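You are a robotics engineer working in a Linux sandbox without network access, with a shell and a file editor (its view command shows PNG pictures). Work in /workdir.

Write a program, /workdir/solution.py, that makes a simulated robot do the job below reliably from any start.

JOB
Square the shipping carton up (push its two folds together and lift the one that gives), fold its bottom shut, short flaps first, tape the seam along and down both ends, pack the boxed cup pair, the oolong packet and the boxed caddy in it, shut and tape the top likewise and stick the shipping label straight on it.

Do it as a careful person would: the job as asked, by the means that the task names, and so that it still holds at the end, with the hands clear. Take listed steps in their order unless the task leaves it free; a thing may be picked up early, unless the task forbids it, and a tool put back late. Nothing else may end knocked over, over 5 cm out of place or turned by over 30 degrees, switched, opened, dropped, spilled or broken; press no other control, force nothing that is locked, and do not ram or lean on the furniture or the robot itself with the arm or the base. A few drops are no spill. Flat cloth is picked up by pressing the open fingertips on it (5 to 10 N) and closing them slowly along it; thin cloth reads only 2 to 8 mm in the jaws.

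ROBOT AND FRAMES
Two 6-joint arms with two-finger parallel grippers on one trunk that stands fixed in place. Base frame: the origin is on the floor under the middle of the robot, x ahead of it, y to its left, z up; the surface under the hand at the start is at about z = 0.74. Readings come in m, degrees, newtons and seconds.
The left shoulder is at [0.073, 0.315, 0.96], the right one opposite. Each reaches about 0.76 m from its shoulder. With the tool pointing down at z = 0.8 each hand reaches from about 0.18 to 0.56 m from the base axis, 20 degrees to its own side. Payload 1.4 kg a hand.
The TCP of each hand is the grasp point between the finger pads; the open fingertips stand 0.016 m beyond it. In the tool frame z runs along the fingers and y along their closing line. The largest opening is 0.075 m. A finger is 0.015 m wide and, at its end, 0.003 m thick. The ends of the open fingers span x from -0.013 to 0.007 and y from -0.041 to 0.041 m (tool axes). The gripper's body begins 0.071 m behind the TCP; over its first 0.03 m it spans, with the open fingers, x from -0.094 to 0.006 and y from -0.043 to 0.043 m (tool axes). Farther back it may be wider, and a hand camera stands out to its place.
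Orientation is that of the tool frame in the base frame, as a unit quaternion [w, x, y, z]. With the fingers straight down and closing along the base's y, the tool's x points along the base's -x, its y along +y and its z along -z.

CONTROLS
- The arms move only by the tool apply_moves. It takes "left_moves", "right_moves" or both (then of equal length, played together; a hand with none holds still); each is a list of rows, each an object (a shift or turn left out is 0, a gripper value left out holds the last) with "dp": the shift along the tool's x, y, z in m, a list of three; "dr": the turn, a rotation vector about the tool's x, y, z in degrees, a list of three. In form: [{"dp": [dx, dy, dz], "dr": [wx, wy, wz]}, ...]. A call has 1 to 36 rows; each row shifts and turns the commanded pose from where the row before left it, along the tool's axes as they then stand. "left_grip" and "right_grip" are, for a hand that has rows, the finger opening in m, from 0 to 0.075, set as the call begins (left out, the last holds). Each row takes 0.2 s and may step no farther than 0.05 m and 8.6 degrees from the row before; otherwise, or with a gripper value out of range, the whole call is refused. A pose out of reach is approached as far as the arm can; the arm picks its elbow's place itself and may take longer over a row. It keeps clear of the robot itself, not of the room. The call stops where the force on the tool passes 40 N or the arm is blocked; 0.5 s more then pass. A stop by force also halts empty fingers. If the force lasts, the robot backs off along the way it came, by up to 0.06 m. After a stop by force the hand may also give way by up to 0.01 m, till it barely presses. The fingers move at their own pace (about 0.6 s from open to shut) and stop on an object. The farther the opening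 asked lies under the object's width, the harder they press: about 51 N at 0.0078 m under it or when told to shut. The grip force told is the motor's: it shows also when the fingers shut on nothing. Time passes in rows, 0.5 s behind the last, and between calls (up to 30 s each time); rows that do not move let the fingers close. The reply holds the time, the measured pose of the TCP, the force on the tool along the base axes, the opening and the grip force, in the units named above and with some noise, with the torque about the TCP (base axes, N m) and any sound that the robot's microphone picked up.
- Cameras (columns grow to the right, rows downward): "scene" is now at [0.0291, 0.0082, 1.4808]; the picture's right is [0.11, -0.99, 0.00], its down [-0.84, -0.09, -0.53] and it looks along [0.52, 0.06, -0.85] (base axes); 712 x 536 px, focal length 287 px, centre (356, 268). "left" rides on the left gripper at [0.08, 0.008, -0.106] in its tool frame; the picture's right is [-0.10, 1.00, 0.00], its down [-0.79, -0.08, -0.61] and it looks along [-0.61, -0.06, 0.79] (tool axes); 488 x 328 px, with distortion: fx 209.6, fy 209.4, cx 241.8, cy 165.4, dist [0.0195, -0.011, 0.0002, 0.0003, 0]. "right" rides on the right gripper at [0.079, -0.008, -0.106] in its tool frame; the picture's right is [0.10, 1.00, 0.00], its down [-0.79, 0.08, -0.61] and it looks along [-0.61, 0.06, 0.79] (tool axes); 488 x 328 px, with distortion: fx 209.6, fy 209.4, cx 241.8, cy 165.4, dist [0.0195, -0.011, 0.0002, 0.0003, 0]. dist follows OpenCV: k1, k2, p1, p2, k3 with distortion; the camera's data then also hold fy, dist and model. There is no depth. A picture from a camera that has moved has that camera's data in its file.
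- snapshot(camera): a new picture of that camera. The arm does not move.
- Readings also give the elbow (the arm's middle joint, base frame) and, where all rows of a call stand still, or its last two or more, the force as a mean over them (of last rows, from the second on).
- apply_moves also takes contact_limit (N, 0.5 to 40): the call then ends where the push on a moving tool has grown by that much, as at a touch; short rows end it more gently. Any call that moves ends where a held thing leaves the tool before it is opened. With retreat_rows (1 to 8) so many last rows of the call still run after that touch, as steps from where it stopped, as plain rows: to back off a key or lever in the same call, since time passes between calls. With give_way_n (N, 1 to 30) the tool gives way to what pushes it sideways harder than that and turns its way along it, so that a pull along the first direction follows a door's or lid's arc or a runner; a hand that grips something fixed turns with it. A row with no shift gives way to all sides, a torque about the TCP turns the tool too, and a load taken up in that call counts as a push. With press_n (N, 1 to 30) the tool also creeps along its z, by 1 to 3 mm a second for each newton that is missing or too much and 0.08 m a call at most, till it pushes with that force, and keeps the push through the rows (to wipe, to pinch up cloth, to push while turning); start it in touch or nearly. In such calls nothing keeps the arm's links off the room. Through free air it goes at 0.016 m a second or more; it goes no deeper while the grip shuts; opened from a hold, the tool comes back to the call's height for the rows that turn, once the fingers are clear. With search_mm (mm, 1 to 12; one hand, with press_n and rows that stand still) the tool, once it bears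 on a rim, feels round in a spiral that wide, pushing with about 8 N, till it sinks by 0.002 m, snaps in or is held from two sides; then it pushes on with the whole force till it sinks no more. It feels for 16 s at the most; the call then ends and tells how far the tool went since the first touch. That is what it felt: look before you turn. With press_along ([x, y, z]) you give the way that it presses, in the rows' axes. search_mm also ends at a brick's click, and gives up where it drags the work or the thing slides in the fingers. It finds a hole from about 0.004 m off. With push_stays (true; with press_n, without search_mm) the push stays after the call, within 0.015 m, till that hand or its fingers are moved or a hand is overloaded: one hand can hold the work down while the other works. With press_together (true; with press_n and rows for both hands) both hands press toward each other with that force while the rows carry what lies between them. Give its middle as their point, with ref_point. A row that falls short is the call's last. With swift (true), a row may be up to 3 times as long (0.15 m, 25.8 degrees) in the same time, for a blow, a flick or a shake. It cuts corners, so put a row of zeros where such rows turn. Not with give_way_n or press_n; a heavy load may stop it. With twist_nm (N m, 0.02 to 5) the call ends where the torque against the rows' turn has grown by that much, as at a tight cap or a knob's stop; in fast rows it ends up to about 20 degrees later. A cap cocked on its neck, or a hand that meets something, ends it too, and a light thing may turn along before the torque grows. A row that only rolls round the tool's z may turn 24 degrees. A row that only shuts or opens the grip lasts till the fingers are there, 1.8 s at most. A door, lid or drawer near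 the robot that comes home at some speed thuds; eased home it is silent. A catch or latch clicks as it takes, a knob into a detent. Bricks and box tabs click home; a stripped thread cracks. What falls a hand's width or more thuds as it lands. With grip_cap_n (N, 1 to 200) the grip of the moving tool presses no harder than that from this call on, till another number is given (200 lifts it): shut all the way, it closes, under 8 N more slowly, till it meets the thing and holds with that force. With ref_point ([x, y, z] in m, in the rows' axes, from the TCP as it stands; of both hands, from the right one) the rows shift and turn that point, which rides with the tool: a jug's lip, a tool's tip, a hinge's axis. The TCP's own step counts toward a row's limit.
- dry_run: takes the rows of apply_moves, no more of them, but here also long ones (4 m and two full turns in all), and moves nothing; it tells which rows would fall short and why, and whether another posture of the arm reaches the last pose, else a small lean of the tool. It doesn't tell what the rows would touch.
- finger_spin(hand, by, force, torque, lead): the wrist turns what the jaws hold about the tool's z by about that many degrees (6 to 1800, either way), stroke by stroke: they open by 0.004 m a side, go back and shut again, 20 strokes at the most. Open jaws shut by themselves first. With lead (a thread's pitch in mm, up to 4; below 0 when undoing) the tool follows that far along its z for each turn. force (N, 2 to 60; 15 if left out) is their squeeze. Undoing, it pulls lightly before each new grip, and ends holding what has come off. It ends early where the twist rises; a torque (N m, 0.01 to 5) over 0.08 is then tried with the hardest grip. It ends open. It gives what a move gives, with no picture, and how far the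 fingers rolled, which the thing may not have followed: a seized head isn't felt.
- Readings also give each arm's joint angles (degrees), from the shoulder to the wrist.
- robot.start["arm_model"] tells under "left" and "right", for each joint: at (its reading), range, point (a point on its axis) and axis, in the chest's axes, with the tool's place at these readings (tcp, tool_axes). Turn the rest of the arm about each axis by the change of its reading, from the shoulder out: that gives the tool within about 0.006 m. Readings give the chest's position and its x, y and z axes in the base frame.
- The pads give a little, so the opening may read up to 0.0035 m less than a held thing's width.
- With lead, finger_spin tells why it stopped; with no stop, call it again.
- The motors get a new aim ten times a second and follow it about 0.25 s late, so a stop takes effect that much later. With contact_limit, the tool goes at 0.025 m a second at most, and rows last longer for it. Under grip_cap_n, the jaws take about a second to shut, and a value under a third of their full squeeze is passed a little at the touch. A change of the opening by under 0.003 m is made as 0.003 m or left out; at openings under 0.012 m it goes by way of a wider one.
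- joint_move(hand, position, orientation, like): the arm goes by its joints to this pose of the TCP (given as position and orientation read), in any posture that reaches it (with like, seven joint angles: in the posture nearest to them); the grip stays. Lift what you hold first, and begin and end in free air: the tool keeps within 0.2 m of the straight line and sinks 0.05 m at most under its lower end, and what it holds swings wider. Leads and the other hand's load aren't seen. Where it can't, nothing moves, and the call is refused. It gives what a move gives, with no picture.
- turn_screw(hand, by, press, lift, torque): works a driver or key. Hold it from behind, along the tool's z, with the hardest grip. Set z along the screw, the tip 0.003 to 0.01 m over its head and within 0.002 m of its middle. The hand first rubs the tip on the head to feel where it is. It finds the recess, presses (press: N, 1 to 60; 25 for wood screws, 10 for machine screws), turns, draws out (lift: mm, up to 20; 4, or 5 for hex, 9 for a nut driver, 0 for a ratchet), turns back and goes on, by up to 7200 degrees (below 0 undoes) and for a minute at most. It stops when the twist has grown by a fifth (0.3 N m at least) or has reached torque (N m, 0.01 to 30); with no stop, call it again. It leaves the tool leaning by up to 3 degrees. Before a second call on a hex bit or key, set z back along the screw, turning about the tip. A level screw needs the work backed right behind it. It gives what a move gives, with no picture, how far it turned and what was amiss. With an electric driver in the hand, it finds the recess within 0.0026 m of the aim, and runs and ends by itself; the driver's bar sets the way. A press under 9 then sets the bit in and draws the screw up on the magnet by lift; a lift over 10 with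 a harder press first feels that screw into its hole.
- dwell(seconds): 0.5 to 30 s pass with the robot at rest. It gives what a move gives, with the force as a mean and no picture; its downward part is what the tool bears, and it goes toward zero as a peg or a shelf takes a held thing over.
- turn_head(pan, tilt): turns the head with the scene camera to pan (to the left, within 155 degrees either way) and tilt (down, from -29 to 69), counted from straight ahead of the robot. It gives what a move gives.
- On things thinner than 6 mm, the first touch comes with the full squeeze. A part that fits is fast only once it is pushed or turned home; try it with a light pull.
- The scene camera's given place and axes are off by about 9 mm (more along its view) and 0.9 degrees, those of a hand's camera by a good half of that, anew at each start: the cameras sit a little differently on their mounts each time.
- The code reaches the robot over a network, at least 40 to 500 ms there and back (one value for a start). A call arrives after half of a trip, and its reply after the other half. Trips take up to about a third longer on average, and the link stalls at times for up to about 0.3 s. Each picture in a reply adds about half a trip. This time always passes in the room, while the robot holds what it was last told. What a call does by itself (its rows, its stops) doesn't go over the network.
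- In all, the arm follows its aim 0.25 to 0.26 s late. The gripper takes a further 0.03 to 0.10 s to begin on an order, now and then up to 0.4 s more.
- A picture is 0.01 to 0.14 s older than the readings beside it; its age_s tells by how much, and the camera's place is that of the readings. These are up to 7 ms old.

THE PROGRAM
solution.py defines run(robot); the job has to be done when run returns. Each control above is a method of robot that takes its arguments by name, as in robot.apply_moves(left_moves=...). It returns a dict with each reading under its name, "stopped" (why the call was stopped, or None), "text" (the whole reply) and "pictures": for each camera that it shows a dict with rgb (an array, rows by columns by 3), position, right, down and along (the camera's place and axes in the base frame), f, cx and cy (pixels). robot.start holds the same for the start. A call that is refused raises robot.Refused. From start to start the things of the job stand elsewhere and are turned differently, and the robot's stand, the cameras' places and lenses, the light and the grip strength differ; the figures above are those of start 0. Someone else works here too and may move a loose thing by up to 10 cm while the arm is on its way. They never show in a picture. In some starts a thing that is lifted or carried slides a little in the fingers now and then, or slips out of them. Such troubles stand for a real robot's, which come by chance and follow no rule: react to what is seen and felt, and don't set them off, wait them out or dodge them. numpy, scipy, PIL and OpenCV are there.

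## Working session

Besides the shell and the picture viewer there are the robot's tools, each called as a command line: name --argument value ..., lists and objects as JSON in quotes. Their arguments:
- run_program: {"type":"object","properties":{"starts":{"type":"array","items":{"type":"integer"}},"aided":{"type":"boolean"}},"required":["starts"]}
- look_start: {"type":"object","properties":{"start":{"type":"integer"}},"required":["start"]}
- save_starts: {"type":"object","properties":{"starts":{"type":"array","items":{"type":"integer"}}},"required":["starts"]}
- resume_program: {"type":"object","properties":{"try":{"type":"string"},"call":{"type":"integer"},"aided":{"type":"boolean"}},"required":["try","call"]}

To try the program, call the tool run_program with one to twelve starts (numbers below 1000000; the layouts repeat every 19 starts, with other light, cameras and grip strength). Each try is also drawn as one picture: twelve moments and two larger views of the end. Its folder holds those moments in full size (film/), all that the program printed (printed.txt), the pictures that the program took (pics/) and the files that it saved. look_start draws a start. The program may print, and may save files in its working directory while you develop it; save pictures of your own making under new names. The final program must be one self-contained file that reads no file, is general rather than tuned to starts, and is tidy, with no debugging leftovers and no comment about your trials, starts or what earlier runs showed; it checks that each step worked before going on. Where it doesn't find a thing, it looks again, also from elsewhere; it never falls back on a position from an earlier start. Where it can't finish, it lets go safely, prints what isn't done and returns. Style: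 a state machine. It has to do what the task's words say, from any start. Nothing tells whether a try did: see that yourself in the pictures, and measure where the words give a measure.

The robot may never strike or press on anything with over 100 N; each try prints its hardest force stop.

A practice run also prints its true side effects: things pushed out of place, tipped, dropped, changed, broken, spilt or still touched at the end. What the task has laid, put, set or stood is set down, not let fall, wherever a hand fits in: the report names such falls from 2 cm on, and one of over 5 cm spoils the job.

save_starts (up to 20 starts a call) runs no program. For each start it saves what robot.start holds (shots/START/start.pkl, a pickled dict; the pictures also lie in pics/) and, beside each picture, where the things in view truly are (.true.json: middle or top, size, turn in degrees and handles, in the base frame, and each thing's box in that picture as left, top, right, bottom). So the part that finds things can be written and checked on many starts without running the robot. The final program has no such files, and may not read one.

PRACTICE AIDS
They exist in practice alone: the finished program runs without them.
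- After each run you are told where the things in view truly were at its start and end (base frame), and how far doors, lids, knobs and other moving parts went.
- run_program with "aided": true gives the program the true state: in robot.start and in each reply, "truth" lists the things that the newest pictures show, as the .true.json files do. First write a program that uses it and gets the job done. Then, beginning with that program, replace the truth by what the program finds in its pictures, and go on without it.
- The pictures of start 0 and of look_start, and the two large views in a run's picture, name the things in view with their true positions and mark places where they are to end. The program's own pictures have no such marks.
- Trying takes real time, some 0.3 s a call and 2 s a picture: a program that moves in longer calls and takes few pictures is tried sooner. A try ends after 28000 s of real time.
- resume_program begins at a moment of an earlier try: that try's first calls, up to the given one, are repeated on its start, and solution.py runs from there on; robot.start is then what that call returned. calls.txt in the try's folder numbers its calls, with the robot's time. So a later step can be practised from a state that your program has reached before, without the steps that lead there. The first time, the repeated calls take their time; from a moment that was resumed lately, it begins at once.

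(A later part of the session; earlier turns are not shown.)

```bash
cd /workdir; cat lib2.py
```

```text
def square(b,zl=.7425,zr=.750):
    RL=Rx(-42)@DOWN; RR=Rx(42)@DOWN
    b.carton(); c=b.truth['shipping carton']; X,Y,_=c['centre']; Z=Rz(c['yaw']+90); C=A([X,Y,0])
    L=tip(C+Z@[0,.112,.77],Z@RL); Rr=tip(C+Z@[0,-.252,.77],Z@RR)
    b.go(left=[([X,Y+.13,.9],RL),L],right=[([X,Y-.24,.9],RR),Rr],grip={'left':0,'right':0})
    b.quiet=True
    b.settle('left','right')
    b.go(step=.005,left=b.rel('left',[0,0,zl-.77]),right=b.rel('right',[0,0,zr-.77]))
    b.settle('left','right')
    b.quiet=False
    b.go(step=.005,left=b.rel('left',Z@[0,-.01,0]),right=b.rel('right',Z@[0,.01,0]))
    b.go(rows=3,left=(None,None),right=(None,None),push={'left':Z@[0,-6,0],'right':Z@[0,6,0]})
    b.go(step=.005,right=b.rel('right',[0,0,.015]))
    for F in (14,22):
        b.go(rows=4,left=(None,None),right=(None,None),push={'left':Z@[0,-F,-.05*F],'right':Z@[0,F,0]}); b.carton()
        if b.cut or b.truth['shipping carton left wall']['now']>5: break
    return C,Z
def roll_poses(c,half,phi,Z=np.eye(3),s=72,t=35):
    return {h:tip(A(c)+Z@[0,sg*half,0],Z@Ry(-t)@Rx(-sg*s)@DOWN@Rz(-sg*phi)) for h,sg in SIDE.items()}
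def multi(ps): return {h:[p[h] for p in ps] for h in HANDS}
def side_R(h,s,t=0,Z=np.eye(3)):
    sg=SIDE[h]; return Z@Ry(-t)@Rx(-sg*s)@Rz(-sg*90)@DOWN
def true_box(b):
    b.carton(); t=b.truth['shipping carton']; w=b.truth.get('shipping carton left wall') or b.truth.get('shipping carton right wall')
    c=b.truth['shipping carton inside']; sk=(w['now']-90) if w else 0
    return A([*c['top'][:2],0]),c['yaw']+90,sk
def short_at(C,Z,h,a,r=.06,s=45,t=0,off=.003):
    sg=SIDE[h]; a=math.radians(a)
    return tip(C+Z@[0,sg*(.102-r*math.sin(a)+off*math.cos(a)),r*math.cos(a)+off*math.sin(a)],side_R(h,s,t,Z))
def long_at(C,Z,h,a,r=.055,y=.035,s=50,off=.006):
    sg=SIDE[h]; a=math.radians(a)
    return tip(C+Z@[-sg*(.072-r*math.sin(a)+off*math.cos(a)),sg*y,.004+r*math.cos(a)+off*math.sin(a)*.5],side_R(h,s,0,Z))
def gun_frame(b):
    g=b.truth['red tape gun']; R=Rz(g['yaw']); return A(g['centre'])+R@[.1415,-.0505,0],R
def on(F,p,R): return F[0]+F[1]@A(p,float),F[1]@R
NAT=(A([-.228,.0335,-.006]),Ry(-15)@DOWN)
MIR=(A([-.197,.0335,-.006]),Ry(-10)@Rz(180)@DOWN)
def up(P,d): return (P[0]+[0,0,d],P[1])
def pick(b,h,P,w=.05):
    b.go(joints=True,grip={h:w},**{h:up(P,.1)}); b.go(**{h:up(P,.055)}); b.settle(h)
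    b.go(step=.012,**{h:P}); b.settle(h); b.go(hold=4,grip={h:0},**{h:(None,None)})
def get_gun(b):
    b.snap('scene'); b.snap('right'); F=gun_frame(b)
    pick(b,'right',on(F,*NAT)); b.dump('gun')
    R=Rz(-55); F2=(A([F[0][0]-.22,-.22,F[0][2]])-R@[NAT[0][0],NAT[0][1],0],R)
    b.go(step=.01,right=up(on(F,*NAT),.03),push={'right':[0,0,4.5]})
    b.go(step=.015,right=up(on(F2,*NAT),.03))
    b.go(step=.008,right=on(F2,*NAT),push={'right':[0,0,0]})
    b.go(hold=3,right=(None,None),grip={'right':.05}); b.go(right=up(on(F2,*NAT),.1))
    b.snap('scene'); b.snap('right'); b.dump('gun'); F2=F2 if 'MOCK' in globals() else gun_frame(b)
    pick(b,'right',on(F2,*MIR))
    b.go(step=.01,right=up(on(F2,*MIR),.03),push={'right':[0,0,4.5]})
    b.go(right=up(on(F2,*MIR),.15))
UPR=A([[0,0,-1],[0,-1,0],[-1,0,0.]])
def gun_at(p,lean=0,Z=np.eye(3)): return on((A(p,float),Z@Rx(-lean)@UPR),*MIR)
def end_R(h,rho,dl=18,fw=8):
    """tool pointing in along the seam, dl down, fw forward; camera down, rolled rho toward the robot"""
    sg=SIDE[h]; z=Rz(sg*fw)@Rx(sg*dl)@A([0,-sg,0.]); c=A([-math.sin(math.radians(rho)),0,-math.cos(math.radians(rho))])
    x=unit(c-z*(c@z)); return np.column_stack([x,np.cross(z,x),z])
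def q_at(C,Z,h,p,rho,w,back=.03,**k):
    """the lower finger's straight edge, 'back' behind its tip, at p=(v,|u|,height)"""
    R=end_R(h,rho,**k); n=-np.sign(R[2,1])
    return tip(C+Z@[p[0],SIDE[h]*p[1],p[2]],Z@R,A([.006,n*(w/2+.003+.2*back),.016-back]))
def flap_at(C,Z,h,side,a,u,s,t=0,r=.057,off=.006,phi=0):
    """closed tips on the long flap on 'side' (+1 far) bent by a"""
    sg=SIDE[h]; a=math.radians(a)
    return tip(C+Z@[side*(.072-r*math.sin(a)+off*math.cos(a)),u,.004+r*math.cos(a)+off*math.sin(a)*.5],Z@Ry(-t)@Rx(-sg*s)@Rz(-sg*phi)@DOWN)
def box_now(b,z):
    b.carton(cams=('scene',)); t=b.truth['shipping carton']; yaw=(t['yaw']+180)%180-90; Z=Rz(yaw)
    w=b.truth.get('shipping carton left wall') or b.truth.get('shipping carton right wall'); sk=(w['now']-90) if w else 0
    sg=1 if abs(t['yaw']+90)<60 else -1
    return A([*t['centre'][:2],z])+Z@[.0715,0,0],Z
def end_at(C,Z,h,side,a,u,rho,dl,fw,r=.057,off=.006):
    a=math.radians(a)
    return tip(C+Z@[side*(.072-r*math.sin(a)+off*math.cos(a)),SIDE[h]*u,.004+r*math.cos(a)+off*math.sin(a)*.5],Z@end_R(h,rho,dl,fw),A([.004,0,.016]))
def fold(b,C,Z,h,side,pose,a,end):
    o='left' if h=='right' else 'right'; b.quiet=True
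    b.go(step=.008,**{h:pose(a)}); P0=b.pose(o)[0]; F=6; aim=a
    for k in range(14):
        aim=max(aim,min(a+14,end+6)); t=math.radians(a+8); n=A([-side*math.cos(t),0,-math.sin(t)])*F
        b.go(step=.006,rows=2,push={h:Z@n,o:Z@[-n[0]*1.1,0,-14]},**{h:pose(aim),o:(None,None)})
        p=b.pose(h)[0]; aa=np.arange(-10,100,2.); slide=(b.pose(o)[0]-P0)*[1,1,0]
        d=A([np.linalg.norm(((p-slide*.5-pose(x)[0])@Z)[[0,2]]) for x in aa]); new=aa[d.argmin()]
        b.carton(); log('      fold aim %d est %d off %.3f F %.1f'%(aim,new,d.min(),F),b.force(h),slide)
        if new>=end or b.cut: break
        F=np.clip(F+np.clip((aim-new-3)*.25,-1.5,2),4,15); a=new
    b.quiet=False
def close_flaps(b,z,s='left',o='right'):
    C,Z=box_now(b,z); sg=SIDE[s]
    S=lambda p,rho,w,back=.04: q_at(C,Z,s,p,rho,w,back,fw=5,dl=20)
    H=lambda p,back=.04: q_at(C,Z,o,(p[0]+.052,p[1],p[2]),20,0,back,fw=5,dl=20)
    Q=lambda p,rho,w,back=.04: {o:H(p,back),s:S(p,rho,w,back)}
    both=lambda F: {h:Z@[F[0],SIDE[h]*F[1],F[2]] for h in HANDS}
    V=-.022
    b.quiet=True
    b.go(joints=True,grip={o:0,s:.075},**multi([{h:b.rel(h,[0,SIDE[h]*.02,.02]) for h in HANDS},Q((V,.135,.058),10,.075,0)])); b.settle(*HANDS)
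    b.quiet=False
    b.go(step=.01,**multi([Q((V,.1,.058),10,.075,0),Q((V,.075,.054),10,.075,0),Q((V,.055,.037),10,.075,0)]),push=both((0,-2,-1))); b.carton('b')
    b.go(step=.01,**multi([Q((V,.052,.012),10,.075,0),Q((V,.1,.0),15,.075)]),push=both((0,0,-8))); b.carton('c')
    b.mark('p'); b.quiet=True
    for rho,w in((30,.067),(45,.05),(58,.034),(66,.024)):
        b.go(rows=3,grip={s:w},**{s:S((V,.1,.0),rho,w)})
    b.quiet=False
    b.r.dwell(seconds=4); b.carton('d'); b.mark('a')
    b.go(rows=3,grip={s:.07},push={s:[0,0,0],o:[0,0,-12]},**{s:S((V-.005,.1,.003),35,.07),o:(None,None)})
    b.go(step=.012,**{s:[S((V-.005,.12,.02),30,.07),S((V-.005,.165,.04),30,.07)]}); b.carton('h')
    C,Z=box_now(b,z)
    N=lambda a,**k: flap_at(C,Z,s,-1,a,-sg*.01,25,35,r=.056,off=.004,**k)
    b.go(joints=True,grip={s:0},**{s:[b.rel(s,[-.05,0,.03]),N(5)]}); b.settle(s); b.mark('b')
    fold(b,C,Z,s,-1,N,25,76)
    b.go(step=.012,push={o:[0,0,0]},**{o:[b.rel(o,[.005,-sg*.01,.03]),b.rel(o,[.01,-sg*.07,.07])]}); b.carton('k')
    b.go(step=.01,push={s:[0,0,-12]},**{s:N(91)}); b.carton('l'); b.mark('c')
    C,Z=box_now(b,z)
    F=lambda a,u=.06: end_at(C,Z,o,1,a,u,40,25,10,r=.06,off=np.interp(a,[0,50],[.014,.006]))
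    b.go(joints=True,**{o:[F(-15,.13),F(-15)]}); b.settle(o); b.carton('m')
    fold(b,C,Z,o,1,F,0,86)
    b.r.dwell(seconds=8); b.mark('d')
    b.go(step=.012,push=both((0,0,0)),**{o:[F(a) for a in(70,45,30)],s:[N(a) for a in(70,45,30)]}); b.carton('o')
    b.go(**{h:b.rel(h,[0,SIDE[h]*.12,.04]) for h in HANDS}); b.carton('p'); b.mark('e')
def bridge(b,C,Z,u=.055,F=15):
    B=lambda z,s=38: tip(C+Z@[0,u,z],Rz(8)@side_R('left',s,12,Z) if 0 else side_R('left',s,12,Z))
    b.go(joints=True,grip={'left':.07},left=B(.075)); b.settle('left')
    b.go(step=.008,left=B(.032),push={'left':[0,0,-3]}); b.carton()
    b.go(step=.006,left=B(.018),grip={'left':.05},push={'left':[0,0,-9]}); b.carton()
    b.go(step=.006,left=B(.006),grip={'left':.035},push={'left':[0,0,-F]}); b.carton('bridge')
def gun_true(truth,C,Z):
    g=truth.get('red tape gun')
    if not g: return None
    c=(A(g['centre'])-C)@Z; h=(A(g['handles'][0])-C)@Z; d=c-h
    lean=math.degrees(math.atan2(-d[1],-d[2])-math.atan2(.017,.0935))
    Rg=Rx(-lean)@UPR; r=c+Rg@[.1415,-.0505,0]+[d[0]*1.5,0,0]
    return np.round(r*1000),round(lean,1),g['tilt']
def tool_R(az,tilt,roll=0): return Rz(az)@Ry(-tilt)@DOWN@Rz(roll)
def yaw_of(Z): return math.degrees(math.atan2(Z[1,0],Z[0,0]))
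def box_now(b,z):
    b.carton(cams=('scene',)); t=b.truth['shipping carton inside']; yaw=(t['yaw']+130)%180-40
    return A([*t['top'][:2],z]),Rz(yaw)
def forks(C,psi,dg,out=0,lift=0,tilt=66):
    P={}
    for h,sg in SIDE.items():
        inward=psi+90-45*dg
        az=max(-102,inward-180+9*dg) if h=='left' else min(98,inward+7*dg)
        p=C+Rz(psi)@[sg*dg*.0735,sg*.1035,-.04+lift]+Rz(psi)@unit([dg,1,0])*sg*(out+.003)
        P[h]=easy(h,lambda a,t:(p,tool_R(az+a,tilt+t)),(3,1.5))
    return P
def turn_to(b,z,C2,psi2,dg=1,F=4):
    C,Z=box_now(b,z); psi=yaw_of(Z); C2=A([*C2,z])
    f=lambda psi,F: {h:Rz(psi)@unit([dg*.0735,.1035,0])*-sg*F for h,sg in SIDE.items()}
    b.quiet=True
    b.go(joints=True,grip={h:.036 for h in HANDS},**multi([forks(C,psi,dg,.03,.06),forks(C,psi,dg,.03)])); b.settle(*HANDS)
    b.go(step=.008,**forks(C,psi,dg)); b.quiet=False; b.go(rows=3,push=f(psi,F),**forks(C,psi,dg)); b.carton('t0')
    n=int(abs(psi2-psi)/15)+1
    for k in range(1,n+1):
        a=psi+(psi2-psi)*k/n; b.go(step=.012,hold=int(k==n),push=f(a,F),**forks(C+(C2-C)*k/n,a,dg))
    b.carton('t1'); b.quiet=True
    b.go(rows=2,push=f(0,0),**forks(C2,psi2,dg)); b.go(step=.015,**multi([forks(C2,psi2,dg,.03),forks(C2,psi2,dg,.03,.12)])); b.carton('t2')
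    if 'MOCK' in globals(): b.v['mockbox']=C2[:2],psi2
def bridge(b,C,Z,u=.055,F=15):
    B=lambda z,s=38: tip(C+Z@[0,u,z],Z@tool_R(-90,s))
    b.go(joints=True,grip={'left':.07},left=B(.075)); b.settle('left')
    b.go(step=.008,left=B(.032),push={'left':[0,0,-3]})
    b.go(step=.006,left=B(.018),grip={'left':.05},push={'left':[0,0,-9]})
    b.go(step=.006,left=B(.006),grip={'left':.035},push={'left':[0,0,-F]}); b.carton('bridge')
def easy(h,pose,unit_,n=8,need=6):
    """the pose nearest to pose(0,0) that the arm reaches well"""
    best=None
    for i,j in sorted(((i,j) for i in range(-n,n+1) for j in range(-n,n+1)),key=lambda k:k[0]**2+k[1]**2):
        P=pose(i*unit_[0],j*unit_[1]); m=ik(h,*P)[1]
        if m>=need: return P
        if best is None or m>best[0]: best=m,P
    return best[1]
def put_gun(b,F2,F):
    b.go(joints=True,right=up(on(F2,*MIR),.15)); b.go(right=up(on(F2,*MIR),.04)); b.settle('right')
    b.go(step=.008,right=on(F2,*MIR),push={'right':[0,0,0]})
    b.go(hold=3,right=(None,None),grip={'right':.05}); b.go(right=up(on(F2,*MIR),.1))
    b.snap('scene'); b.snap('right'); b.dump('gun'); F2=F2 if 'MOCK' in globals() else gun_frame(b)
    pick(b,'right',on(F2,*NAT))
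    b.go(step=.01,right=up(on(F2,*NAT),.03),push={'right':[0,0,4.5]})
    b.go(step=.015,right=up(on(F,*NAT),.03))
    b.go(step=.008,right=on(F,*NAT),push={'right':[0,0,0]})
    b.go(hold=3,right=(None,None),grip={'right':.05}); b.go(right=up(on(F,*NAT),.1)); b.snap('scene'); b.snap('right'); b.dump('gun')
def clamp_pose(c,half,phi,gam,h,Z=np.eye(3)):
    """open fingertips on a side wall; phi 90: camera below, 0: camera toward the robot; gam: tool pitched toward its camera side"""
    sg=SIDE[h]
    R=Z@Ry(90-phi)@tool_R(-sg*90,90)@Ry(gam)
    return tip(A(c)+Z@[0,sg*half,0],R,A([-.003-.006*np.clip(gam/20,-1,1),0,.016]))
def roll_at(c,half,phi,Z=np.eye(3)):
    k=min(1,abs(phi)/80)**2
    return roll_poses(c,half,phi,Z,s=72-(20 if phi<0 else 15)*k,t=35-25*k)
def roll_over(b,C2,F=8):
    C,Z=box_now(b,.835); f=lambda F: {h:Z@[0,-sg*F,0] for h,sg in SIDE.items()}
    b.quiet=True
    b.go(joints=True,grip={h:0 for h in HANDS},**multi([roll_at(C+[0,0,.08],.14,-90,Z),roll_at(C,.125,-90,Z)])); b.settle(*HANDS); b.carton('r0')
    b.go(step=.008,**roll_at(C,.1035,-90,Z)); b.quiet=False; b.go(rows=3,push=f(F),**roll_at(C,.1035,-90,Z))
    c=A([*C2,.9]); b.go(step=.012,**roll_at(c,.1035,-90)); b.carton('r1'); b.dump('inside')
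    for a in(-90,-30,30):
        b.go(turn=6,**multi([roll_at(c,.1035,a+k) for k in(15,30,45,60)])); b.carton('r%d'%(a+60)); log(b.truth.get('shipping carton'))
    c[2]=.812; b.go(step=.01,**roll_at(c,.1035,90)); b.carton('r4')
    b.go(rows=3,push=f(0),**roll_at(c,.1035,90)); b.go(step=.01,**multi([roll_at(c,.13,90),roll_at(c+[0,0,.1],.15,90)])); b.carton('r5')
def box_now(b,z):
    if 'MOCK' in globals() and 'mockbox' in b.v: return A([*b.v['mockbox'][0],z]),Rz(b.v['mockbox'][1])
    b.carton(cams=('scene',)); T=b.truth; n='shipping carton '
    ax=[t['axis'] for k,t in T.items() if k.startswith((n+'front',n+'back')) and 'flap' in k]
    yaw=(math.degrees(math.atan2(ax[0][1],ax[0][0]))-90+70)%180-70 if ax else (T[n[:-1]]['yaw']+90+70)%180-70
    Z=Rz(yaw); pts=[A(t['pivot']) for k,t in T.items() if k.startswith(n) and 'flap' in k]
    names=[k for k in T if k.startswith(n) and 'flap' in k]; mid=np.mean(pts,0); est=[]
    for k,p in zip(names,pts):
        d=A([.0715,0,0]) if 'front' in k or 'back' in k else A([0,.1017,0]); d=Z@d
        est.append(p-d*np.sign((p-mid)@d))
    return A([*np.median(est,0)[:2],z]),Z
def close_flaps(b,z,s='left',o='right'):
    for h in HANDS: b.trim[h]*=0
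    C,Z=box_now(b,z); sg=SIDE[s]
    S=lambda p,rho,w,back=.04: q_at(C,Z,s,p,rho,w,back,fw=5,dl=20)
    H=lambda p,back=.04,dv=.004: q_at(C,Z,o,(p[0]+dv,p[1],p[2]),15,0,back,fw=5,dl=20)
    Q=lambda p,rho,w,back=.04: {o:H(p,back),s:S(p,rho,w,back)}
    both=lambda F: {h:Z@[F[0],SIDE[h]*F[1],F[2]] for h in HANDS}
    V=-.022
    b.quiet=True
    b.go(joints=True,grip={o:0,s:.075},**multi([Q((V,.15,.11),10,.075,0),Q((V,.13,.058),10,.075,0)])); b.settle(*HANDS)
    b.quiet=False
    b.go(step=.01,**multi([Q((V,.1,.058),10,.075,0),Q((V,.075,.054),10,.075,0),Q((V,.055,.037),10,.075,0)]),push=both((0,-2,-1))); b.carton('b')
    b.go(step=.01,**multi([Q((V,.052,.012),10,.075,0),Q((V,.1,.0),15,.075)]),push=both((0,0,-8))); b.carton('c')
    b.go(step=.012,push={o:[0,0,0]},**{o:[H((V,.06,.035),0),H((V,.075,.055),0,.03),H((V,.07,.052),0,.056)]}); b.carton('c1')
    b.go(step=.012,push={o:[0,0,-8]},**{o:[H((V,.055,.03),0,.056),H((V,.1,0),.04,.056)]}); b.carton('c2')
    b.mark('p'); b.quiet=True
    for rho,w in((30,.067),(45,.05),(58,.034),(66,.024)):
        b.go(rows=3,grip={s:w},**{s:S((V,.1,.0),rho,w)})
    b.quiet=False
    b.r.dwell(seconds=4); b.carton('d'); b.mark('a')
    b.go(rows=3,grip={s:.07},push={s:[0,0,0],o:[0,0,-12]},**{s:S((V-.005,.1,.003),35,.07),o:(None,None)})
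    b.go(step=.012,**{s:[S((V-.005,.12,.02),30,.07),S((V-.005,.165,.045),30,.07)]}); b.carton('h')
    C,Z=box_now(b,z)
    N=lambda a,**k: flap_at(C,Z,s,-1,a,-sg*.01,25,35,r=.056,off=.004,**k)
    b.go(joints=True,grip={s:0},**{s:[b.rel(s,[-.05,0,.04]),N(5)]}); b.settle(s); b.mark('b')
    fold(b,C,Z,s,-1,N,25,76)
    b.go(step=.012,push={o:[0,0,0]},**{o:[b.rel(o,[.005,-sg*.01,.03]),b.rel(o,[.01,-sg*.07,.07])]}); b.carton('k')
    b.go(step=.01,push={s:[0,0,-12]},**{s:N(91)}); b.carton('l'); b.mark('c')
    C,Z=box_now(b,z)
    F=lambda a,u=.06: end_at(C,Z,o,1,a,u,40,25,10,r=.06,off=np.interp(a,[0,50],[.014,.006]))
    b.go(joints=True,**{o:[F(-15,.13),F(-15)]}); b.settle(o); b.carton('m')
    fold(b,C,Z,o,1,F,0,86)
    b.r.dwell(seconds=8); b.mark('d')
    b.go(step=.012,push=both((0,0,0)),**{o:[F(a) for a in(70,45,30)],s:[N(a) for a in(70,45,30)]}); b.carton('o')
    b.go(**{h:b.rel(h,[0,SIDE[h]*.12,.04]) for h in HANDS}); b.carton('p'); b.mark('e')
def tape(b,C,Z,dv=-.017,W=4.):
    b.at['right']=MIR[1].T@(-MIR[0])
    G=lambda u,z,lean=0: gun_at(C+Z@[dv,u,z],lean,Z)
    def pf(Fu,Fz): return {'right':Z@[0,Fu,W-Fz]}
    def tr(n,*a):
        T=b.truth; b.truth={}; b.snap('scene',n+'_s'); p,R=b.pose('right'); r=(p+R@b.at['right']-C)@Z
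        t=b.truth.get('shipping carton',{}); log('    ',n,'read',np.round(r*1000),'true',gun_true(b.truth,C,Z),np.round(b.force('right')@Z,1),t.get('centre'),t.get('yaw')); b.truth={**T,**b.truth}
    b.quiet=True
    b.go(step=.006,right=G(-.1145,-.055,0)); b.go(rows=3,hold=2,right=(None,None),push=pf(5,0)); tr('a')
    b.go(step=.006,right=G(-.1145,-.018,0),push=pf(4.5,0)); tr('b')
    b.go(step=.005,right=G(-.1145,.003,0),push=pf(2.5,0)); tr('c')
    b.go(step=.005,right=[G(-.11,.016,0),G(-.09,.022,0)],push=pf(0,0)); tr('d')
    b.go(rows=3,right=G(-.088,.0175,0),push=pf(0,7)); tr('e')
    b.go(step=.008,right=G(-.015,.0175,5),push=pf(0,8)); tr('f'); b.mark('f')
    H=lambda z: tip(C+Z@[.054,.0,z],Z@tool_R(-143,55))
    b.go(step=.01,left=b.rel('left',Z@[0,.02,.025]),push={'left':[0,0,0]})
    b.go(joints=True,grip={'left':0},left=[(b.aim['left'][0]+Z@[.05,0,0],H(0)[1]),H(.03)]); b.settle('left')
    b.go(step=.008,left=H(.006)); b.go(rows=3,left=H(.006),push={'left':[0,0,-13]}); tr('g')
    b.go(step=.008,right=G(.08,.0175,42),push=pf(0,7)); tr('h')
    b.go(step=.005,right=G(.105,.0175,48),push=pf(0,3)); tr('i')
    b.go(step=.005,right=[G(.12,.014,50),G(.128,-.002,52)],push=pf(0,0)); tr('j')
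    b.go(rows=3,right=G(.1145,-.008,54),push=pf(-4,0)); tr('k')
    b.go(step=.006,right=G(.1145,-.058,54),push=pf(-4.5,0)); tr('l'); b.mark('l')
    for l in(45,37,30,24):
        r=b.go(turn=3,right=G(.1145,-.058,l),push=pf(-3,0)); tr('m%d'%l)
        if 'snap' in r['text']: break
    b.go(step=.01,right=[G(.15,-.05,l),G(.16,.05,20)],push=pf(0,0)); tr('n')
    b.go(step=.01,left=H(.05),push={'left':[0,0,0]})
    b.go(right=[G(.15,.08,10),gun_at([.36,-.28,C[2]+.087],0,Rz(30))])
    b.go(joints=True,left=([.33,.25,1.0],DOWN)); tr('o'); b.at['right']=TIP
def clamp(C,psi,out=0,lift=0,s=22):
    Z=Rz(psi); P={}
    for h,sg in SIDE.items():
        t=np.interp(-sg*psi,[-60,0,60],[0,20,38])
        P[h]=easy(h,lambda i,j:tip(C+Z@[0,sg*(.1045+out),-.025+lift],Z@Ry(-t-i)@Rx(-sg*(s+j))@DOWN),(3,1))
    return P
def carry(b,z,C2,psi2,F=7):
    C,Z=box_now(b,z); psi=yaw_of(Z); C2=A([*C2,z])
    f=lambda psi,F: {h:Rz(psi)@[0,-sg*F,0] for h,sg in SIDE.items()}
    b.quiet=True
    b.go(joints=True,grip={h:0 for h in HANDS},**multi([clamp(C,psi,.02,.08),clamp(C,psi,.02)])); b.settle(*HANDS)
    b.go(step=.008,**clamp(C,psi)); b.quiet=False; b.go(rows=3,push=f(psi,F),**clamp(C,psi)); b.carton('t0')
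    n=int(abs(psi2-psi)/15)+1
    for k in range(1,n+1):
        a=psi+(psi2-psi)*k/n; b.go(step=.012,hold=int(k==n),push=f(a,F),**clamp(C+(C2-C)*k/n,a))
    b.carton('t1'); b.quiet=True
    b.go(rows=2,push=f(0,0),**clamp(C2,psi2)); b.go(step=.015,**multi([clamp(C2,psi2,.02),clamp(C2,psi2,.03,.1)])); b.carton('t2')
    if 'MOCK' in globals(): b.v['mockbox']=C2[:2],psi2
def flat_R(az,pitch,side=1):
    """fingers closing up and down, pointing toward az; side 1: camera on the left"""
    return Rz(az)@Ry(pitch)@A([[0,0,1.],[side,0,0],[0,side,0]])
```

```bash
cd /workdir; for f in e9 e10 e32 e33 e34 e35 e36 e37 e38; do echo "#### $f"; cat $f.py; echo; done; cat sfm.py; cat mk.sh lg.sh last.sh show.sh grid.py
```

```text
#### e9
def run(robot):
    b=Bot(robot)
    C,Z=square(b)
    def at(th,r=.142,dy=0,tilt=42,t=TIP):
        a=math.radians(th); return tip(C+Z@[0,dy-.1-r*math.cos(a),.7435+r*math.sin(a)],Z@Rx(tilt)@DOWN,t)
    L0=b.aim['left'][0]
    def step(th,F,dy=0,**k):
        t=math.radians(th); d=Z@unit([0,.2+.14*math.cos(t),-.14*math.sin(t)])
        g=k.pop('grip',None)
        b.go(step=.012,left=(L0+Z@[0,dy,0],None),right=at(th,dy=dy,**k),push={'left':-F*d*[1,1,0],'right':F*d},grip=g); b.carton('t%d'%th)
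    for th,F in((12,14),(20,12),(30,9),(45,6),(60,4)): step(th,F)
    step(75,3,-.03,grip={'right':.035},t=A([-.003,0,.004]),r=.144)
    step(90,3,-.06,t=A([-.003,0,.004]),r=.144)
    step(112,2,-.09,t=A([-.003,0,.006]),r=.144)
    b.mark('a')
    b.snap('left','fork')
    b.go(step=.012,left=b.rel('left',[0,.02,.012]),right=at(120,.144,-.09,36,A([-.003,0,.008])),push={'left':[0,0,0],'right':[0,0,-5]}); b.carton()
    b.go(left=([.3,.4,.9],DOWN))
    for top in(130,150,170):
        b.go(step=.012,right=[at(th,.144,-.09,30,A([-.003,0,.01])) for th in range(120,top+1,10)],push={'right':[0,0,-3]}); b.carton('o%d'%top)
        if top==150: b.snap('left','fork2')
        b.go(step=.012,right=[at(th,.146,-.09,36,A([-.003,0,.008])) for th in range(top,115,-10)],push={'right':[0,0,-1]}); b.carton()
        if top<150: continue
        b.go(step=.012,right=[at(th,.15,-.09,42,A([-.003,0,.006])) for th in range(110,49,-10)],push={'right':[0,0,0]}); b.carton('r%d'%top)
        robot.dwell(seconds=10); b.carton()
        break
    b.mark('b')

#### e10
def run(robot):
    b=Bot(robot)
    c=A([.454,.045,.813]); ph=20
    b.go(grip={'left':0,'right':0},**multi([roll_poses(c+[0,0,.1],.16,ph),roll_poses(c,.125,ph)]))
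    b.settle('left','right'); b.carton('a')
    b.go(step=.008,**roll_poses(c,.1035,ph))
    b.go(rows=3,left=(None,None),right=(None,None),push={'left':[0,-6,0],'right':[0,6,0]}); b.carton('b')
    c2=A([.42,.02,.90])
    b.go(step=.015,**roll_poses(c2,.1035,ph)); b.carton('c')
    b.go(turn=6,**multi([roll_poses(c2,.1035,ph+k) for k in (15,30,45)])); b.carton('d')
    b.go(turn=6,**multi([roll_poses(c2,.1035,ph+k) for k in (60,75,90)])); b.carton('e')
    b.mark('a')
    b.go(step=.008,**roll_poses(c2-[0,0,.043],.1035,ph+90)); b.carton('f')
    b.go(rows=3,left=(None,None),right=(None,None),push={'left':[0,0,0],'right':[0,0,0]})
    b.go(step=.01,**roll_poses(c2-[0,0,.043],.14,ph+90)); b.carton('g'); b.dump()
    b.mark('b')

#### e32
def good(b,n):
    b.snap('scene'); t=b.truth[n]; return A(t['centre']),t['yaw'],A(t['size'])
def fetch(b,n,tilt=-18,off=0):
    c,yaw,size=good(b,n); best=None
    for k in range(4) if size[0]<size[1]+.005 else (0,2):
        az=(yaw+90*k+180)%360-180; R=tool_R(az,tilt); p=c+[0,0,size[2]/2+.002]-Rz(az)@[off,0,0]
        m=min(ik('left',p+[0,0,d],R)[1] for d in(0,.08))
        if best is None or m>best[0]: best=m,(p,R),az
    log('fetch',n,best[0],best[2]); P=best[1]
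    b.go(joints=True,grip={'left':.075},left=up(P,.08)); b.go(left=up(P,.035)); b.settle('left')
    b.go(step=.01,left=P); b.settle('left'); b.go(hold=4,grip={'left':0},left=(None,None),kw={'grip_cap_n':15})
    b.go(step=.01,left=up(P,.03)); b.go(left=up(P,.08)); b.snap('left',n[-5:]+'_l'); b.dump(n)
    return size
def place(b,n,size,sg,u,floor):
    C,Z=box_now(b,0); w=b.last['left_width']
    P=lambda z,t=18: (C+Z@[0,u,z],Z@tool_R(-90*sg,-t))
    top=easy('left',lambda i,j:P(.9075+size[2]+.02,18-abs(i)),(2,0),need=3)
    b.go(joints=True,left=[(A([.36,.3,.97]),DOWN),top]); b.settle('left'); b.snap('left',n[-5:]+'_m'); b.dump(n)
    z=floor+size[2]+.002
    b.go(step=.012,left=P(.89)); b.carton(n[-5:]+'_n',('scene','left')); b.dump(n)
    b.go(step=.012,left=P(z+.015)); b.settle('left'); b.carton(n[-5:]+'_o',('scene','left')); b.dump(n)
    b.go(step=.005,left=P(z)); b.go(hold=3,left=(None,None),grip={'left':min(.075,w+.014)})
    b.go(step=.012,left=[P(.89),top]); b.carton(n[-5:]+'_p',('scene','left')); b.dump(n)
    b.go(joints=True,left=(A([.36,.3,.97]),DOWN))
def run(robot):
    b=Bot(robot)
    turn_to(b,.862,(.38,.06),-20,-1); b.quiet=False
    b.go(joints=True,right=([.3,-.3,.98],DOWN),left=([.33,.3,.98],DOWN)); b.mark('a')
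    s=fetch(b,'boxed cup pair'); place(b,'boxed cup pair',s,1,.037,.747); b.mark('b')
    s=fetch(b,'oolong packet'); place(b,'oolong packet',s,1,.037,.785); b.mark('c')

#### e33
def good(b,n):
    b.snap('scene'); t=b.truth[n]; return A(t['centre']),t['yaw'],A(t['size'])

def grasp_for(c,yaw,size,want):
    """the grip nearest to the wanted tilt that the arm reaches"""
    for tilt in range(want,48,3):
        best=None
        for k in range(4) if size[0]<size[1]+.005 else (0,2):
            az=(yaw+90*k+180)%360-180; R=tool_R(az,tilt); p=c+[0,0,size[2]/2+.002]
            m=min(ik('left',p+[0,0,d],R)[1] for d in(0,.06))
            if best is None or m>best[0]: best=m,(p,R),az,tilt
        if best[0]>5: return best
def take(b,P):
    b.trim['left']*=0
    b.go(joints=True,grip={'left':.075},left=up(P,.06)); b.go(left=up(P,.035)); b.settle('left')
    b.go(step=.01,left=P); b.settle('left'); b.go(hold=4,grip={'left':0},left=(None,None),kw={'grip_cap_n':15})
    b.go(step=.01,left=up(P,.03)); b.go(left=up(P,.06))
def fetch(b,n,want):
    c,yaw,size=good(b,n); m,P,az,tilt=grasp_for(c,yaw,size,want); log('fetch',n,m,az,tilt); take(b,P); b.snap('left',n[-5:]+'_l'); b.dump(n)
    if tilt>want+7:
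        Q=(A([.36,.32,P[0][2]]),tool_R(0,tilt))
        b.go(joints=True,left=up(Q,.06)); b.go(left=up(Q,.015)); b.settle('left'); b.go(step=.005,left=Q)
        b.go(hold=3,left=(None,None),grip={'left':.075}); b.go(left=up(Q,.06)); b.go(joints=True,left=(A([.3,.4,.95]),DOWN))
        if 'MOCK' in globals(): b.truth[n].update(centre=[.36,.32,.76],yaw=0)
        return fetch(b,n,want)
    return size
def place(b,n,size,sg,u,floor,T):
    C,Z=box_now(b,0); w=b.last['left_width']; b.quiet=False
    P=lambda z,t=T: (C+Z@[.003,u,z],Z@Ry(3)@tool_R(-90*sg,-t))
    top=easy('left',lambda i,j:P(.9075+size[2]+.02,T-abs(i)),(2,0),need=3)
    b.go(joints=True,left=[(A([.36,.3,.97]),DOWN),top]); b.settle('left'); b.snap('left',n[-5:]+'_m'); b.dump(n)
    z=floor+size[2]+.002
    b.go(step=.012,left=P(z+.035)); b.settle('left'); b.carton(n[-5:]+'_o',('scene','left')); b.dump(n)
    for d in(.025,.018,.012,.006):
        b.go(step=.004,left=P(z+d)); b.snap('left'); b.dump(n)
    b.go(hold=3,left=(None,None),grip={'left':min(.075,w+.012)})
    b.go(step=.012,left=[P(.89),top]); b.carton(n[-5:]+'_p',('scene','left')); b.dump(n); b.dump('oolong')
    b.go(joints=True,left=(A([.36,.3,.97]),DOWN))
def run(robot):
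    b=Bot(robot); b.quiet=True
    s=fetch(b,'boxed caddy',-13); b.mark('a'); place(b,'boxed caddy',s,-1,-.063,.747,13); b.mark('b')

#### e34
def run(robot):
    b=Bot(robot)
    for h in HANDS: b.trim[h]*=0
    turn_to(b,.862,(.39,.07),0,-1); b.mark('z')
    close_flaps(b,.8355,'right','left')

#### e35
def run(robot):
    b=Bot(robot); z=.8355
    for h in HANDS: b.trim[h]*=0
    turn_to(b,.862,(.40,-.02),60); b.mark('a')
    for h in HANDS: b.trim[h]*=0
    b.quiet=True
    b.go(joints=True,right=([.36,-.25,.95],DOWN))
    get_gun(b)
    b.go(joints=True,right=gun_at([.44,-.25,.87],0,Rz(30)))
    C,Z=box_now(b,z); bridge(b,C,Z)
    C,Z=box_now(b,z); b.v['CZ']=C,Z
    b.go(right=gun_at(C+Z@[-.01,-.14,-.045],5,Z)); b.settle('right'); b.carton('aa',('scene','left','right'))
    b.mark('b')
    tape(b,C,Z); b.mark('c')

#### e36
def look(b,h,name,target,dist,az,el,off=18):
    P=easy(h,lambda i,j:view(h,target,dist,az+i,el+j,off,0),(4,3),n=10,need=4)
    b.go(joints=True,**{h:P}); b.snap(h,name)
def run(robot):
    b=Bot(robot); b.at['right']=TIP; b.quiet=True
    fr=lambda c,y:(A(c)+Rz(y)@[.1415,-.0505,0],Rz(y))
    C,Z=b.v['CZ']
    put_gun(b,fr([.402,-.282,.769],-57),fr([.422,-.293,.769],-2)); b.mark('a')
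    turn_to(b,.862,(.41,.03),0); b.mark('b')
    C,Z=box_now(b,.79)
    look(b,'left','l',C+[0,.1,0],.15,100,25); b.go(joints=True,left=([.33,.3,1.0],DOWN))
    look(b,'right','r',C+[0,-.1,0],.15,-100,30); b.go(joints=True,right=([.36,-.3,.98],DOWN))
    look(b,'right','f1',[.6,-.335,.81],.16,180,35)
    look(b,'right','f2',[.6,-.335,.81],.16,130,15)
    b.go(joints=True,right=([.36,-.3,.98],DOWN))
    look(b,'left','lf',[.63,.03,.80],.16,175,35); b.go(joints=True,left=([.33,.3,1.0],DOWN)); b.mark('c')

#### e37
def run(robot):
    b=Bot(robot); b.at['right']=TIP; b.quiet=True
    for h in HANDS: b.trim[h]*=0
    carry(b,.8355,(.40,.03),5); b.go(joints=True,left=([.33,.25,1.0],DOWN),right=([.36,-.25,.98],DOWN)); b.mark('a')
    b.quiet=False
    E=A([.578,-.335,.815]); SD=1
    P=lambda d,z=0,p=25: tip(E+[d,0,z],flat_R(0,p,SD))
    b.go(joints=True,grip={'right':.024},right=[P(-.04,.06),P(-.02,.006)]); b.settle('right')
    b.go(joints=True,left=easy('left',lambda i,j:view('left',E+[0,0,0],.33,115+i,22+j,22),(4,3),need=3))
    def see(n): b.snap('right',n+'_r'); b.snap('left',n+'_l'); b.dump('label')
    see('a')
    b.go(step=.005,right=P(.014,0)); b.settle('right'); see('b')
    b.go(hold=4,grip={'right':0},right=(None,None),kw={'grip_cap_n':15}); see('c'); b.mark('b')
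    b.go(step=.004,right=P(.004,.015)); see('d')
    b.go(step=.006,right=P(-.02,.04)); see('e')
    b.go(step=.01,right=P(-.08,.07)); see('f'); b.mark('c')

#### e38
def run(robot):
    b=Bot(robot); b.quiet=True
    b.go(joints=True,left=([.33,.3,1.0],DOWN))
    C,Z=box_now(b,.841); V=-.036
    def P(th,p=28,du=0,dz=0): a=math.radians(th); return tip(C+Z@[V,.05-.087*math.cos(a)+du,.087*math.sin(a)+.002+dz],Z@flat_R(90,p,1))
    def see(n):
        b.truth={}; b.snap('right',n+'_r'); b.snap('scene',n+'_s'); b.snap('left',n+'_l'); t=b.truth.get('shipping label')
        if t: log(n,'label',np.round((A(t['centre'])-C)@Z*1000),t['yaw'],t['tilt'],t['foot_top_z'],'carton',b.truth.get('shipping carton',{}).get('centre'))
    b.go(joints=True,right=[([.42,-.2,.95],flat_R(45,28,1)),P(35,dz=.03)]); b.settle('right'); b.quiet=False
    b.go(joints=True,left=easy('left',lambda i,j:view('left',C+Z@[V,0,0],.24,130+i,35+j,22),(4,3),need=3)); see('a'); b.mark('a')
    b.go(step=.005,right=P(35)); see('b')
    b.go(step=.005,right=[P(28),P(20)]); see('c')
    b.go(step=.005,right=[P(12),P(4)]); see('d'); b.mark('b')
    D=lambda u,z,v=V: tip(C+Z@[v,u,z],Z@tool_R(-90,25))
    b.go(joints=True,grip={'left':.03},left=D(.03,.04)); b.settle('left')
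    b.go(step=.008,left=D(.03,.002)); b.go(rows=3,left=D(.03,0),push={'left':[0,0,-6]}); see('e')
    b.go(rows=3,grip={'right':.014},right=P(4,dz=.005)); see('f')
    b.go(step=.004,right=P(4,du=-.02,dz=.004)); see('g')
    b.go(step=.01,right=P(4,du=-.06,dz=.03)); see('h')
    for u in(.01,-.015,-.04):
        b.go(step=.01,left=[b.rel('left',[0,0,.012]),D(u,.012)],push={'left':[0,0,0]}); b.go(rows=4,hold=2,left=D(u,0),push={'left':[0,0,-6]})
    b.go(left=D(0,.08),push={'left':[0,0,0]})
    b.go(joints=True,left=easy('left',lambda i,j:view('left',C+Z@[V,0,0],.2,130+i,35+j,22),(4,3),need=3)); see('i'); b.mark('c')

import sys,glob,time
exec(open('/workdir/lib0.py').read())
from scipy.optimize import least_squares
from scipy.sparse import lil_matrix, coo_matrix
import scipy.sparse as sp, scipy.sparse.linalg as spl
sift=cv2.SIFT_create(nfeatures=2500,contrastThreshold=.025)
def feats(cam,hand):
    g=cv2.cvtColor(cam.rgb,cv2.COLOR_RGB2GRAY); g=cv2.resize(g,None,fx=1.5,fy=1.5,interpolation=cv2.INTER_CUBIC)
    m=np.full(g.shape,255,np.uint8)
    if hand: cv2.fillPoly(m,[(A([[70,328],[80,230],[170,135],[320,135],[410,230],[420,328]])*1.5).astype(np.int32)],0)
    k,d=sift.detectAndCompute(g,m)
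    d=np.sqrt(d/d.sum(1,keepdims=True))
    uv=(A([p.pt for p in k])+.5-.25)/1.5-.5
    return uv,d
def match(a,b,ca,cb,tol=.05):
    S=a[1]@b[1].T; j=S.argmax(1); best=S.max(1); S2=S.copy(); S2[np.arange(len(j)),j]=0
    ok=(np.sqrt(np.maximum(0,2-2*best))<.8*np.sqrt(2-2*S2.max(1)))&(S.argmax(0)[j]==np.arange(len(j)))
    i=np.where(ok)[0]; j=j[i]
    if len(i)<10: return None
    ra=ca.ray(a[0][i]); rb=cb.ray(b[0][j]); n=np.cross(ra,rb); nn=np.linalg.norm(n,axis=1); d=cb.p-ca.p
    ta=(np.cross(d,rb)*n).sum(1)/nn**2; tb=(np.cross(d,ra)*n).sum(1)/nn**2
    ok=(np.abs(n@d)/nn<tol)&(ta>.05)&(tb>.05)&(ta<1.5)
    i,j,ra,rb=i[ok],j[ok],ra[ok],rb[ok]
    if len(i)<10: return None
    E,m=cv2.findEssentialMat((ra@ca.R)[:,:2],(rb@cb.R)[:,:2],np.eye(3),cv2.RANSAC,.999,1.2/210)
    if m is None or m.sum()<10: return None
    m=m[:,0]>0; return i[m],j[m]
def tracks(cams,hands):
    F=[feats(c,h) for c,h in zip(cams,hands)]; par={}
    def f(x):
        while par.setdefault(x,x)!=x: x=par[x]
        return x
    for a in range(len(cams)):
        for b in range(a):
            m=match(F[a],F[b],cams[a],cams[b])
            if m is not None:
                for i,j in zip(*m): par[f((a,*np.round(F[a][0][i],1)))]=f((b,*np.round(F[b][0][j],1)))
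    T={}
    for x in list(par): T.setdefault(f(x),[]).append(x)
    return [t for t in T.values() if len({x[0] for x in t})==len(t) and len(t)>=3]
def skew(v): 
    S=np.zeros((len(v),3,3)); S[:,0,1]=-v[:,2];S[:,0,2]=v[:,1];S[:,1,0]=v[:,2];S[:,1,2]=-v[:,0];S[:,2,0]=-v[:,1];S[:,2,1]=v[:,0]; return S
def ba(cams,T,sig=(.02,4),its=25):
    ci=A([x[0] for t in T for x in t]); pi=A([k for k,t in enumerate(T) for x in t]); uv=A([x[1:] for t in T for x in t])
    xn=np.zeros((len(ci),2)); fo=A([c.K[0,0] for c in cams])[ci]
    for k,c in enumerate(cams):
        if (ci==k).any(): xn[ci==k]=(c.ray(uv[ci==k])@c.R)[:,:2]
    P0=A([c.p for c in cams]); R0=A([c.R for c in cams]); P=P0.copy(); R=R0.copy()
    d=np.einsum('nij,nj->ni',R[ci],np.c_[xn,np.ones(len(xn))]); d/=np.linalg.norm(d,axis=1,keepdims=True)
    M=np.eye(3)-d[:,:,None]*d[:,None]; H=np.zeros((len(T),3,3)); g=np.zeros((len(T),3)); np.add.at(H,pi,M); np.add.at(g,pi,np.einsum('nij,nj->ni',M,P[ci]))
    X=np.linalg.solve(H+1e-6*np.eye(3),g[:,:,None])[:,:,0]; nc=len(cams)
    for it in range(its):
        v=X[pi]-P[ci]; c=np.einsum('nji,nj->ni',R[ci],v); z=np.maximum(c[:,2:],.03); r=(c[:,:2]/z-xn)*fo[:,None]
        s=max(.7,20*.7**it); e=np.linalg.norm(r,axis=1); w=1/np.sqrt(1+(e/s)**2)/.5*(c[:,2]>.03)
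        D=np.zeros((len(c),2,3)); D[:,0,0]=D[:,1,1]=1/z[:,0]; D[:,:,2]=-c[:,:2]/z**2; D*=(fo*w)[:,None,None]
        JX=D@R[ci].transpose(0,2,1); J=np.concatenate([-JX,JX@skew(v),JX],2)
        cols=np.c_[ci[:,None]*6+np.arange(6),nc*6+pi[:,None]*3+np.arange(3)]
        Js=coo_matrix((J.ravel(),(np.repeat(np.arange(2*len(c)),9),np.repeat(cols,2,0).ravel())),shape=(2*len(c),nc*6+3*len(T))).tocsr()
        pw=np.r_[np.tile([1/sig[0]**2]*3+[1/np.radians(sig[1])**2]*3,nc),np.full(3*len(T),1.)]
        x0=np.r_[np.c_[P-P0,Rot.from_matrix(R@R0.transpose(0,2,1)).as_rotvec()].ravel(),np.zeros(3*len(T))]
        dx=spl.spsolve((Js.T@Js+sp.diags(pw+100)).tocsc(),-(Js.T@(r*w[:,None]).ravel()+pw*x0))
        dc=dx[:nc*6].reshape(-1,6); P+=dc[:,:3]; R=Rot.from_rotvec(dc[:,3:]).as_matrix()@R; X+=dx[nc*6:].reshape(-1,3)
    return P,R,X,e,ci,pi
if __name__=='__main__':
    d=sys.argv[1]; fs=sorted(glob.glob(d+'/[lrs][0-9]*.pkl')); cams=[]; hs=[]
    for f in fs:
        r=pickle.load(open(f,'rb')); n,p=next(iter(r['pictures'].items())); cams.append(Cam(p)); hs.append(n)
    t=time.time(); T=tracks(cams,[h!='scene' for h in hs]); print(len(T),time.time()-t)
    P,R,X,e,ci,pi=ba(cams,T); print(time.time()-t,np.median(e))
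    for k,c in enumerate(cams): print(fs[k][-7:-4],(e[ci==k]<1.5).sum(),np.round((P[k]-c.p)*1000),np.round(rvec(R[k]@c.R.T),1),np.round(rvec(c.R.T@R[k]),1))
    pickle.dump((fs,hs,P,R,X,e,ci,pi),open(d+'/ba.pkl','wb'))
#!/bin/bash
# mk.sh eN.py [run mark]
cat lib0.py lib1.py lib2.py "$1" > solution.py
if [ -n "$2" ]; then d=$(ls -d runs/$2*); echo "SAVED='$(base64 -w0 $d/mark_$3.pkl)'" >> solution.py
python3 - <<P
t=[float(l.split()[1]) for l in open('$d/marks.txt') if l.split()[0]=='$3'][-1]
c=[l.split() for l in open('$d/calls.txt') if l[0].isdigit()]
print('$d',t,[x for x in c if abs(float(x[1])-t)<.15])
P
fi
python3 -m py_compile solution.py
#!/bin/bash
# lg.sh [run] [t|b]: which flaps to keep
d=$(./last.sh); [ -n "$1" ] && [ "$1" != . ] && d=$(ls -d runs/$1*)
x=t; [ "$2" = t ] && x=b
cut -c1-230 $d/log.txt | sed "s/front c //; s/tilt.*|//; s/ [bflr]${x}f=[-0-9]*//g; s/ bw=[0-9]*//; s/ rw=[0-9]*//"
#!/bin/bash
ls -d runs/* | tail -1
#!/bin/bash
# show.sh crop scale cols names...
d=$(./last.sh); crop=$1; sc=$2; cols=$3; shift 3; f=""
for k in "$@"; do [ -f $d/${k}_s.png ] && f="$f $d/${k}_s.png:$crop"; [ -f $d/$k.png ] && f="$f $d/$k.png"; done
python3 grid.py tmp/a.png $cols $sc $f
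import sys,cv2,numpy as np
# grid.py out cols scale files...
out,cols,sc=sys.argv[1],int(sys.argv[2]),float(sys.argv[3]); ims=[]
for f in sys.argv[4:]:
    crop=None
    if ':' in f: f,c=f.split(':'); crop=list(map(int,c.split(',')))
    im=cv2.imread(f)
    if im is None: continue
    if crop: im=im[crop[1]:crop[3],crop[0]:crop[2]]
    im=cv2.resize(im,None,fx=sc,fy=sc,interpolation=cv2.INTER_CUBIC if sc>1 else cv2.INTER_AREA)
    cv2.putText(im,f.split('/')[-1][:-4],(3,14),0,.5,(0,255,255),1); ims.append(im)
H=max(i.shape[0] for i in ims);W=max(i.shape[1] for i in ims)
ims=[cv2.copyMakeBorder(i,0,H-i.shape[0],0,W-i.shape[1],0) for i in ims]
while len(ims)%cols: ims.append(ims[0]*0)
cv2.imwrite(out,np.vstack([np.hstack(ims[i:i+cols]) for i in range(0,len(ims),cols)]))
```

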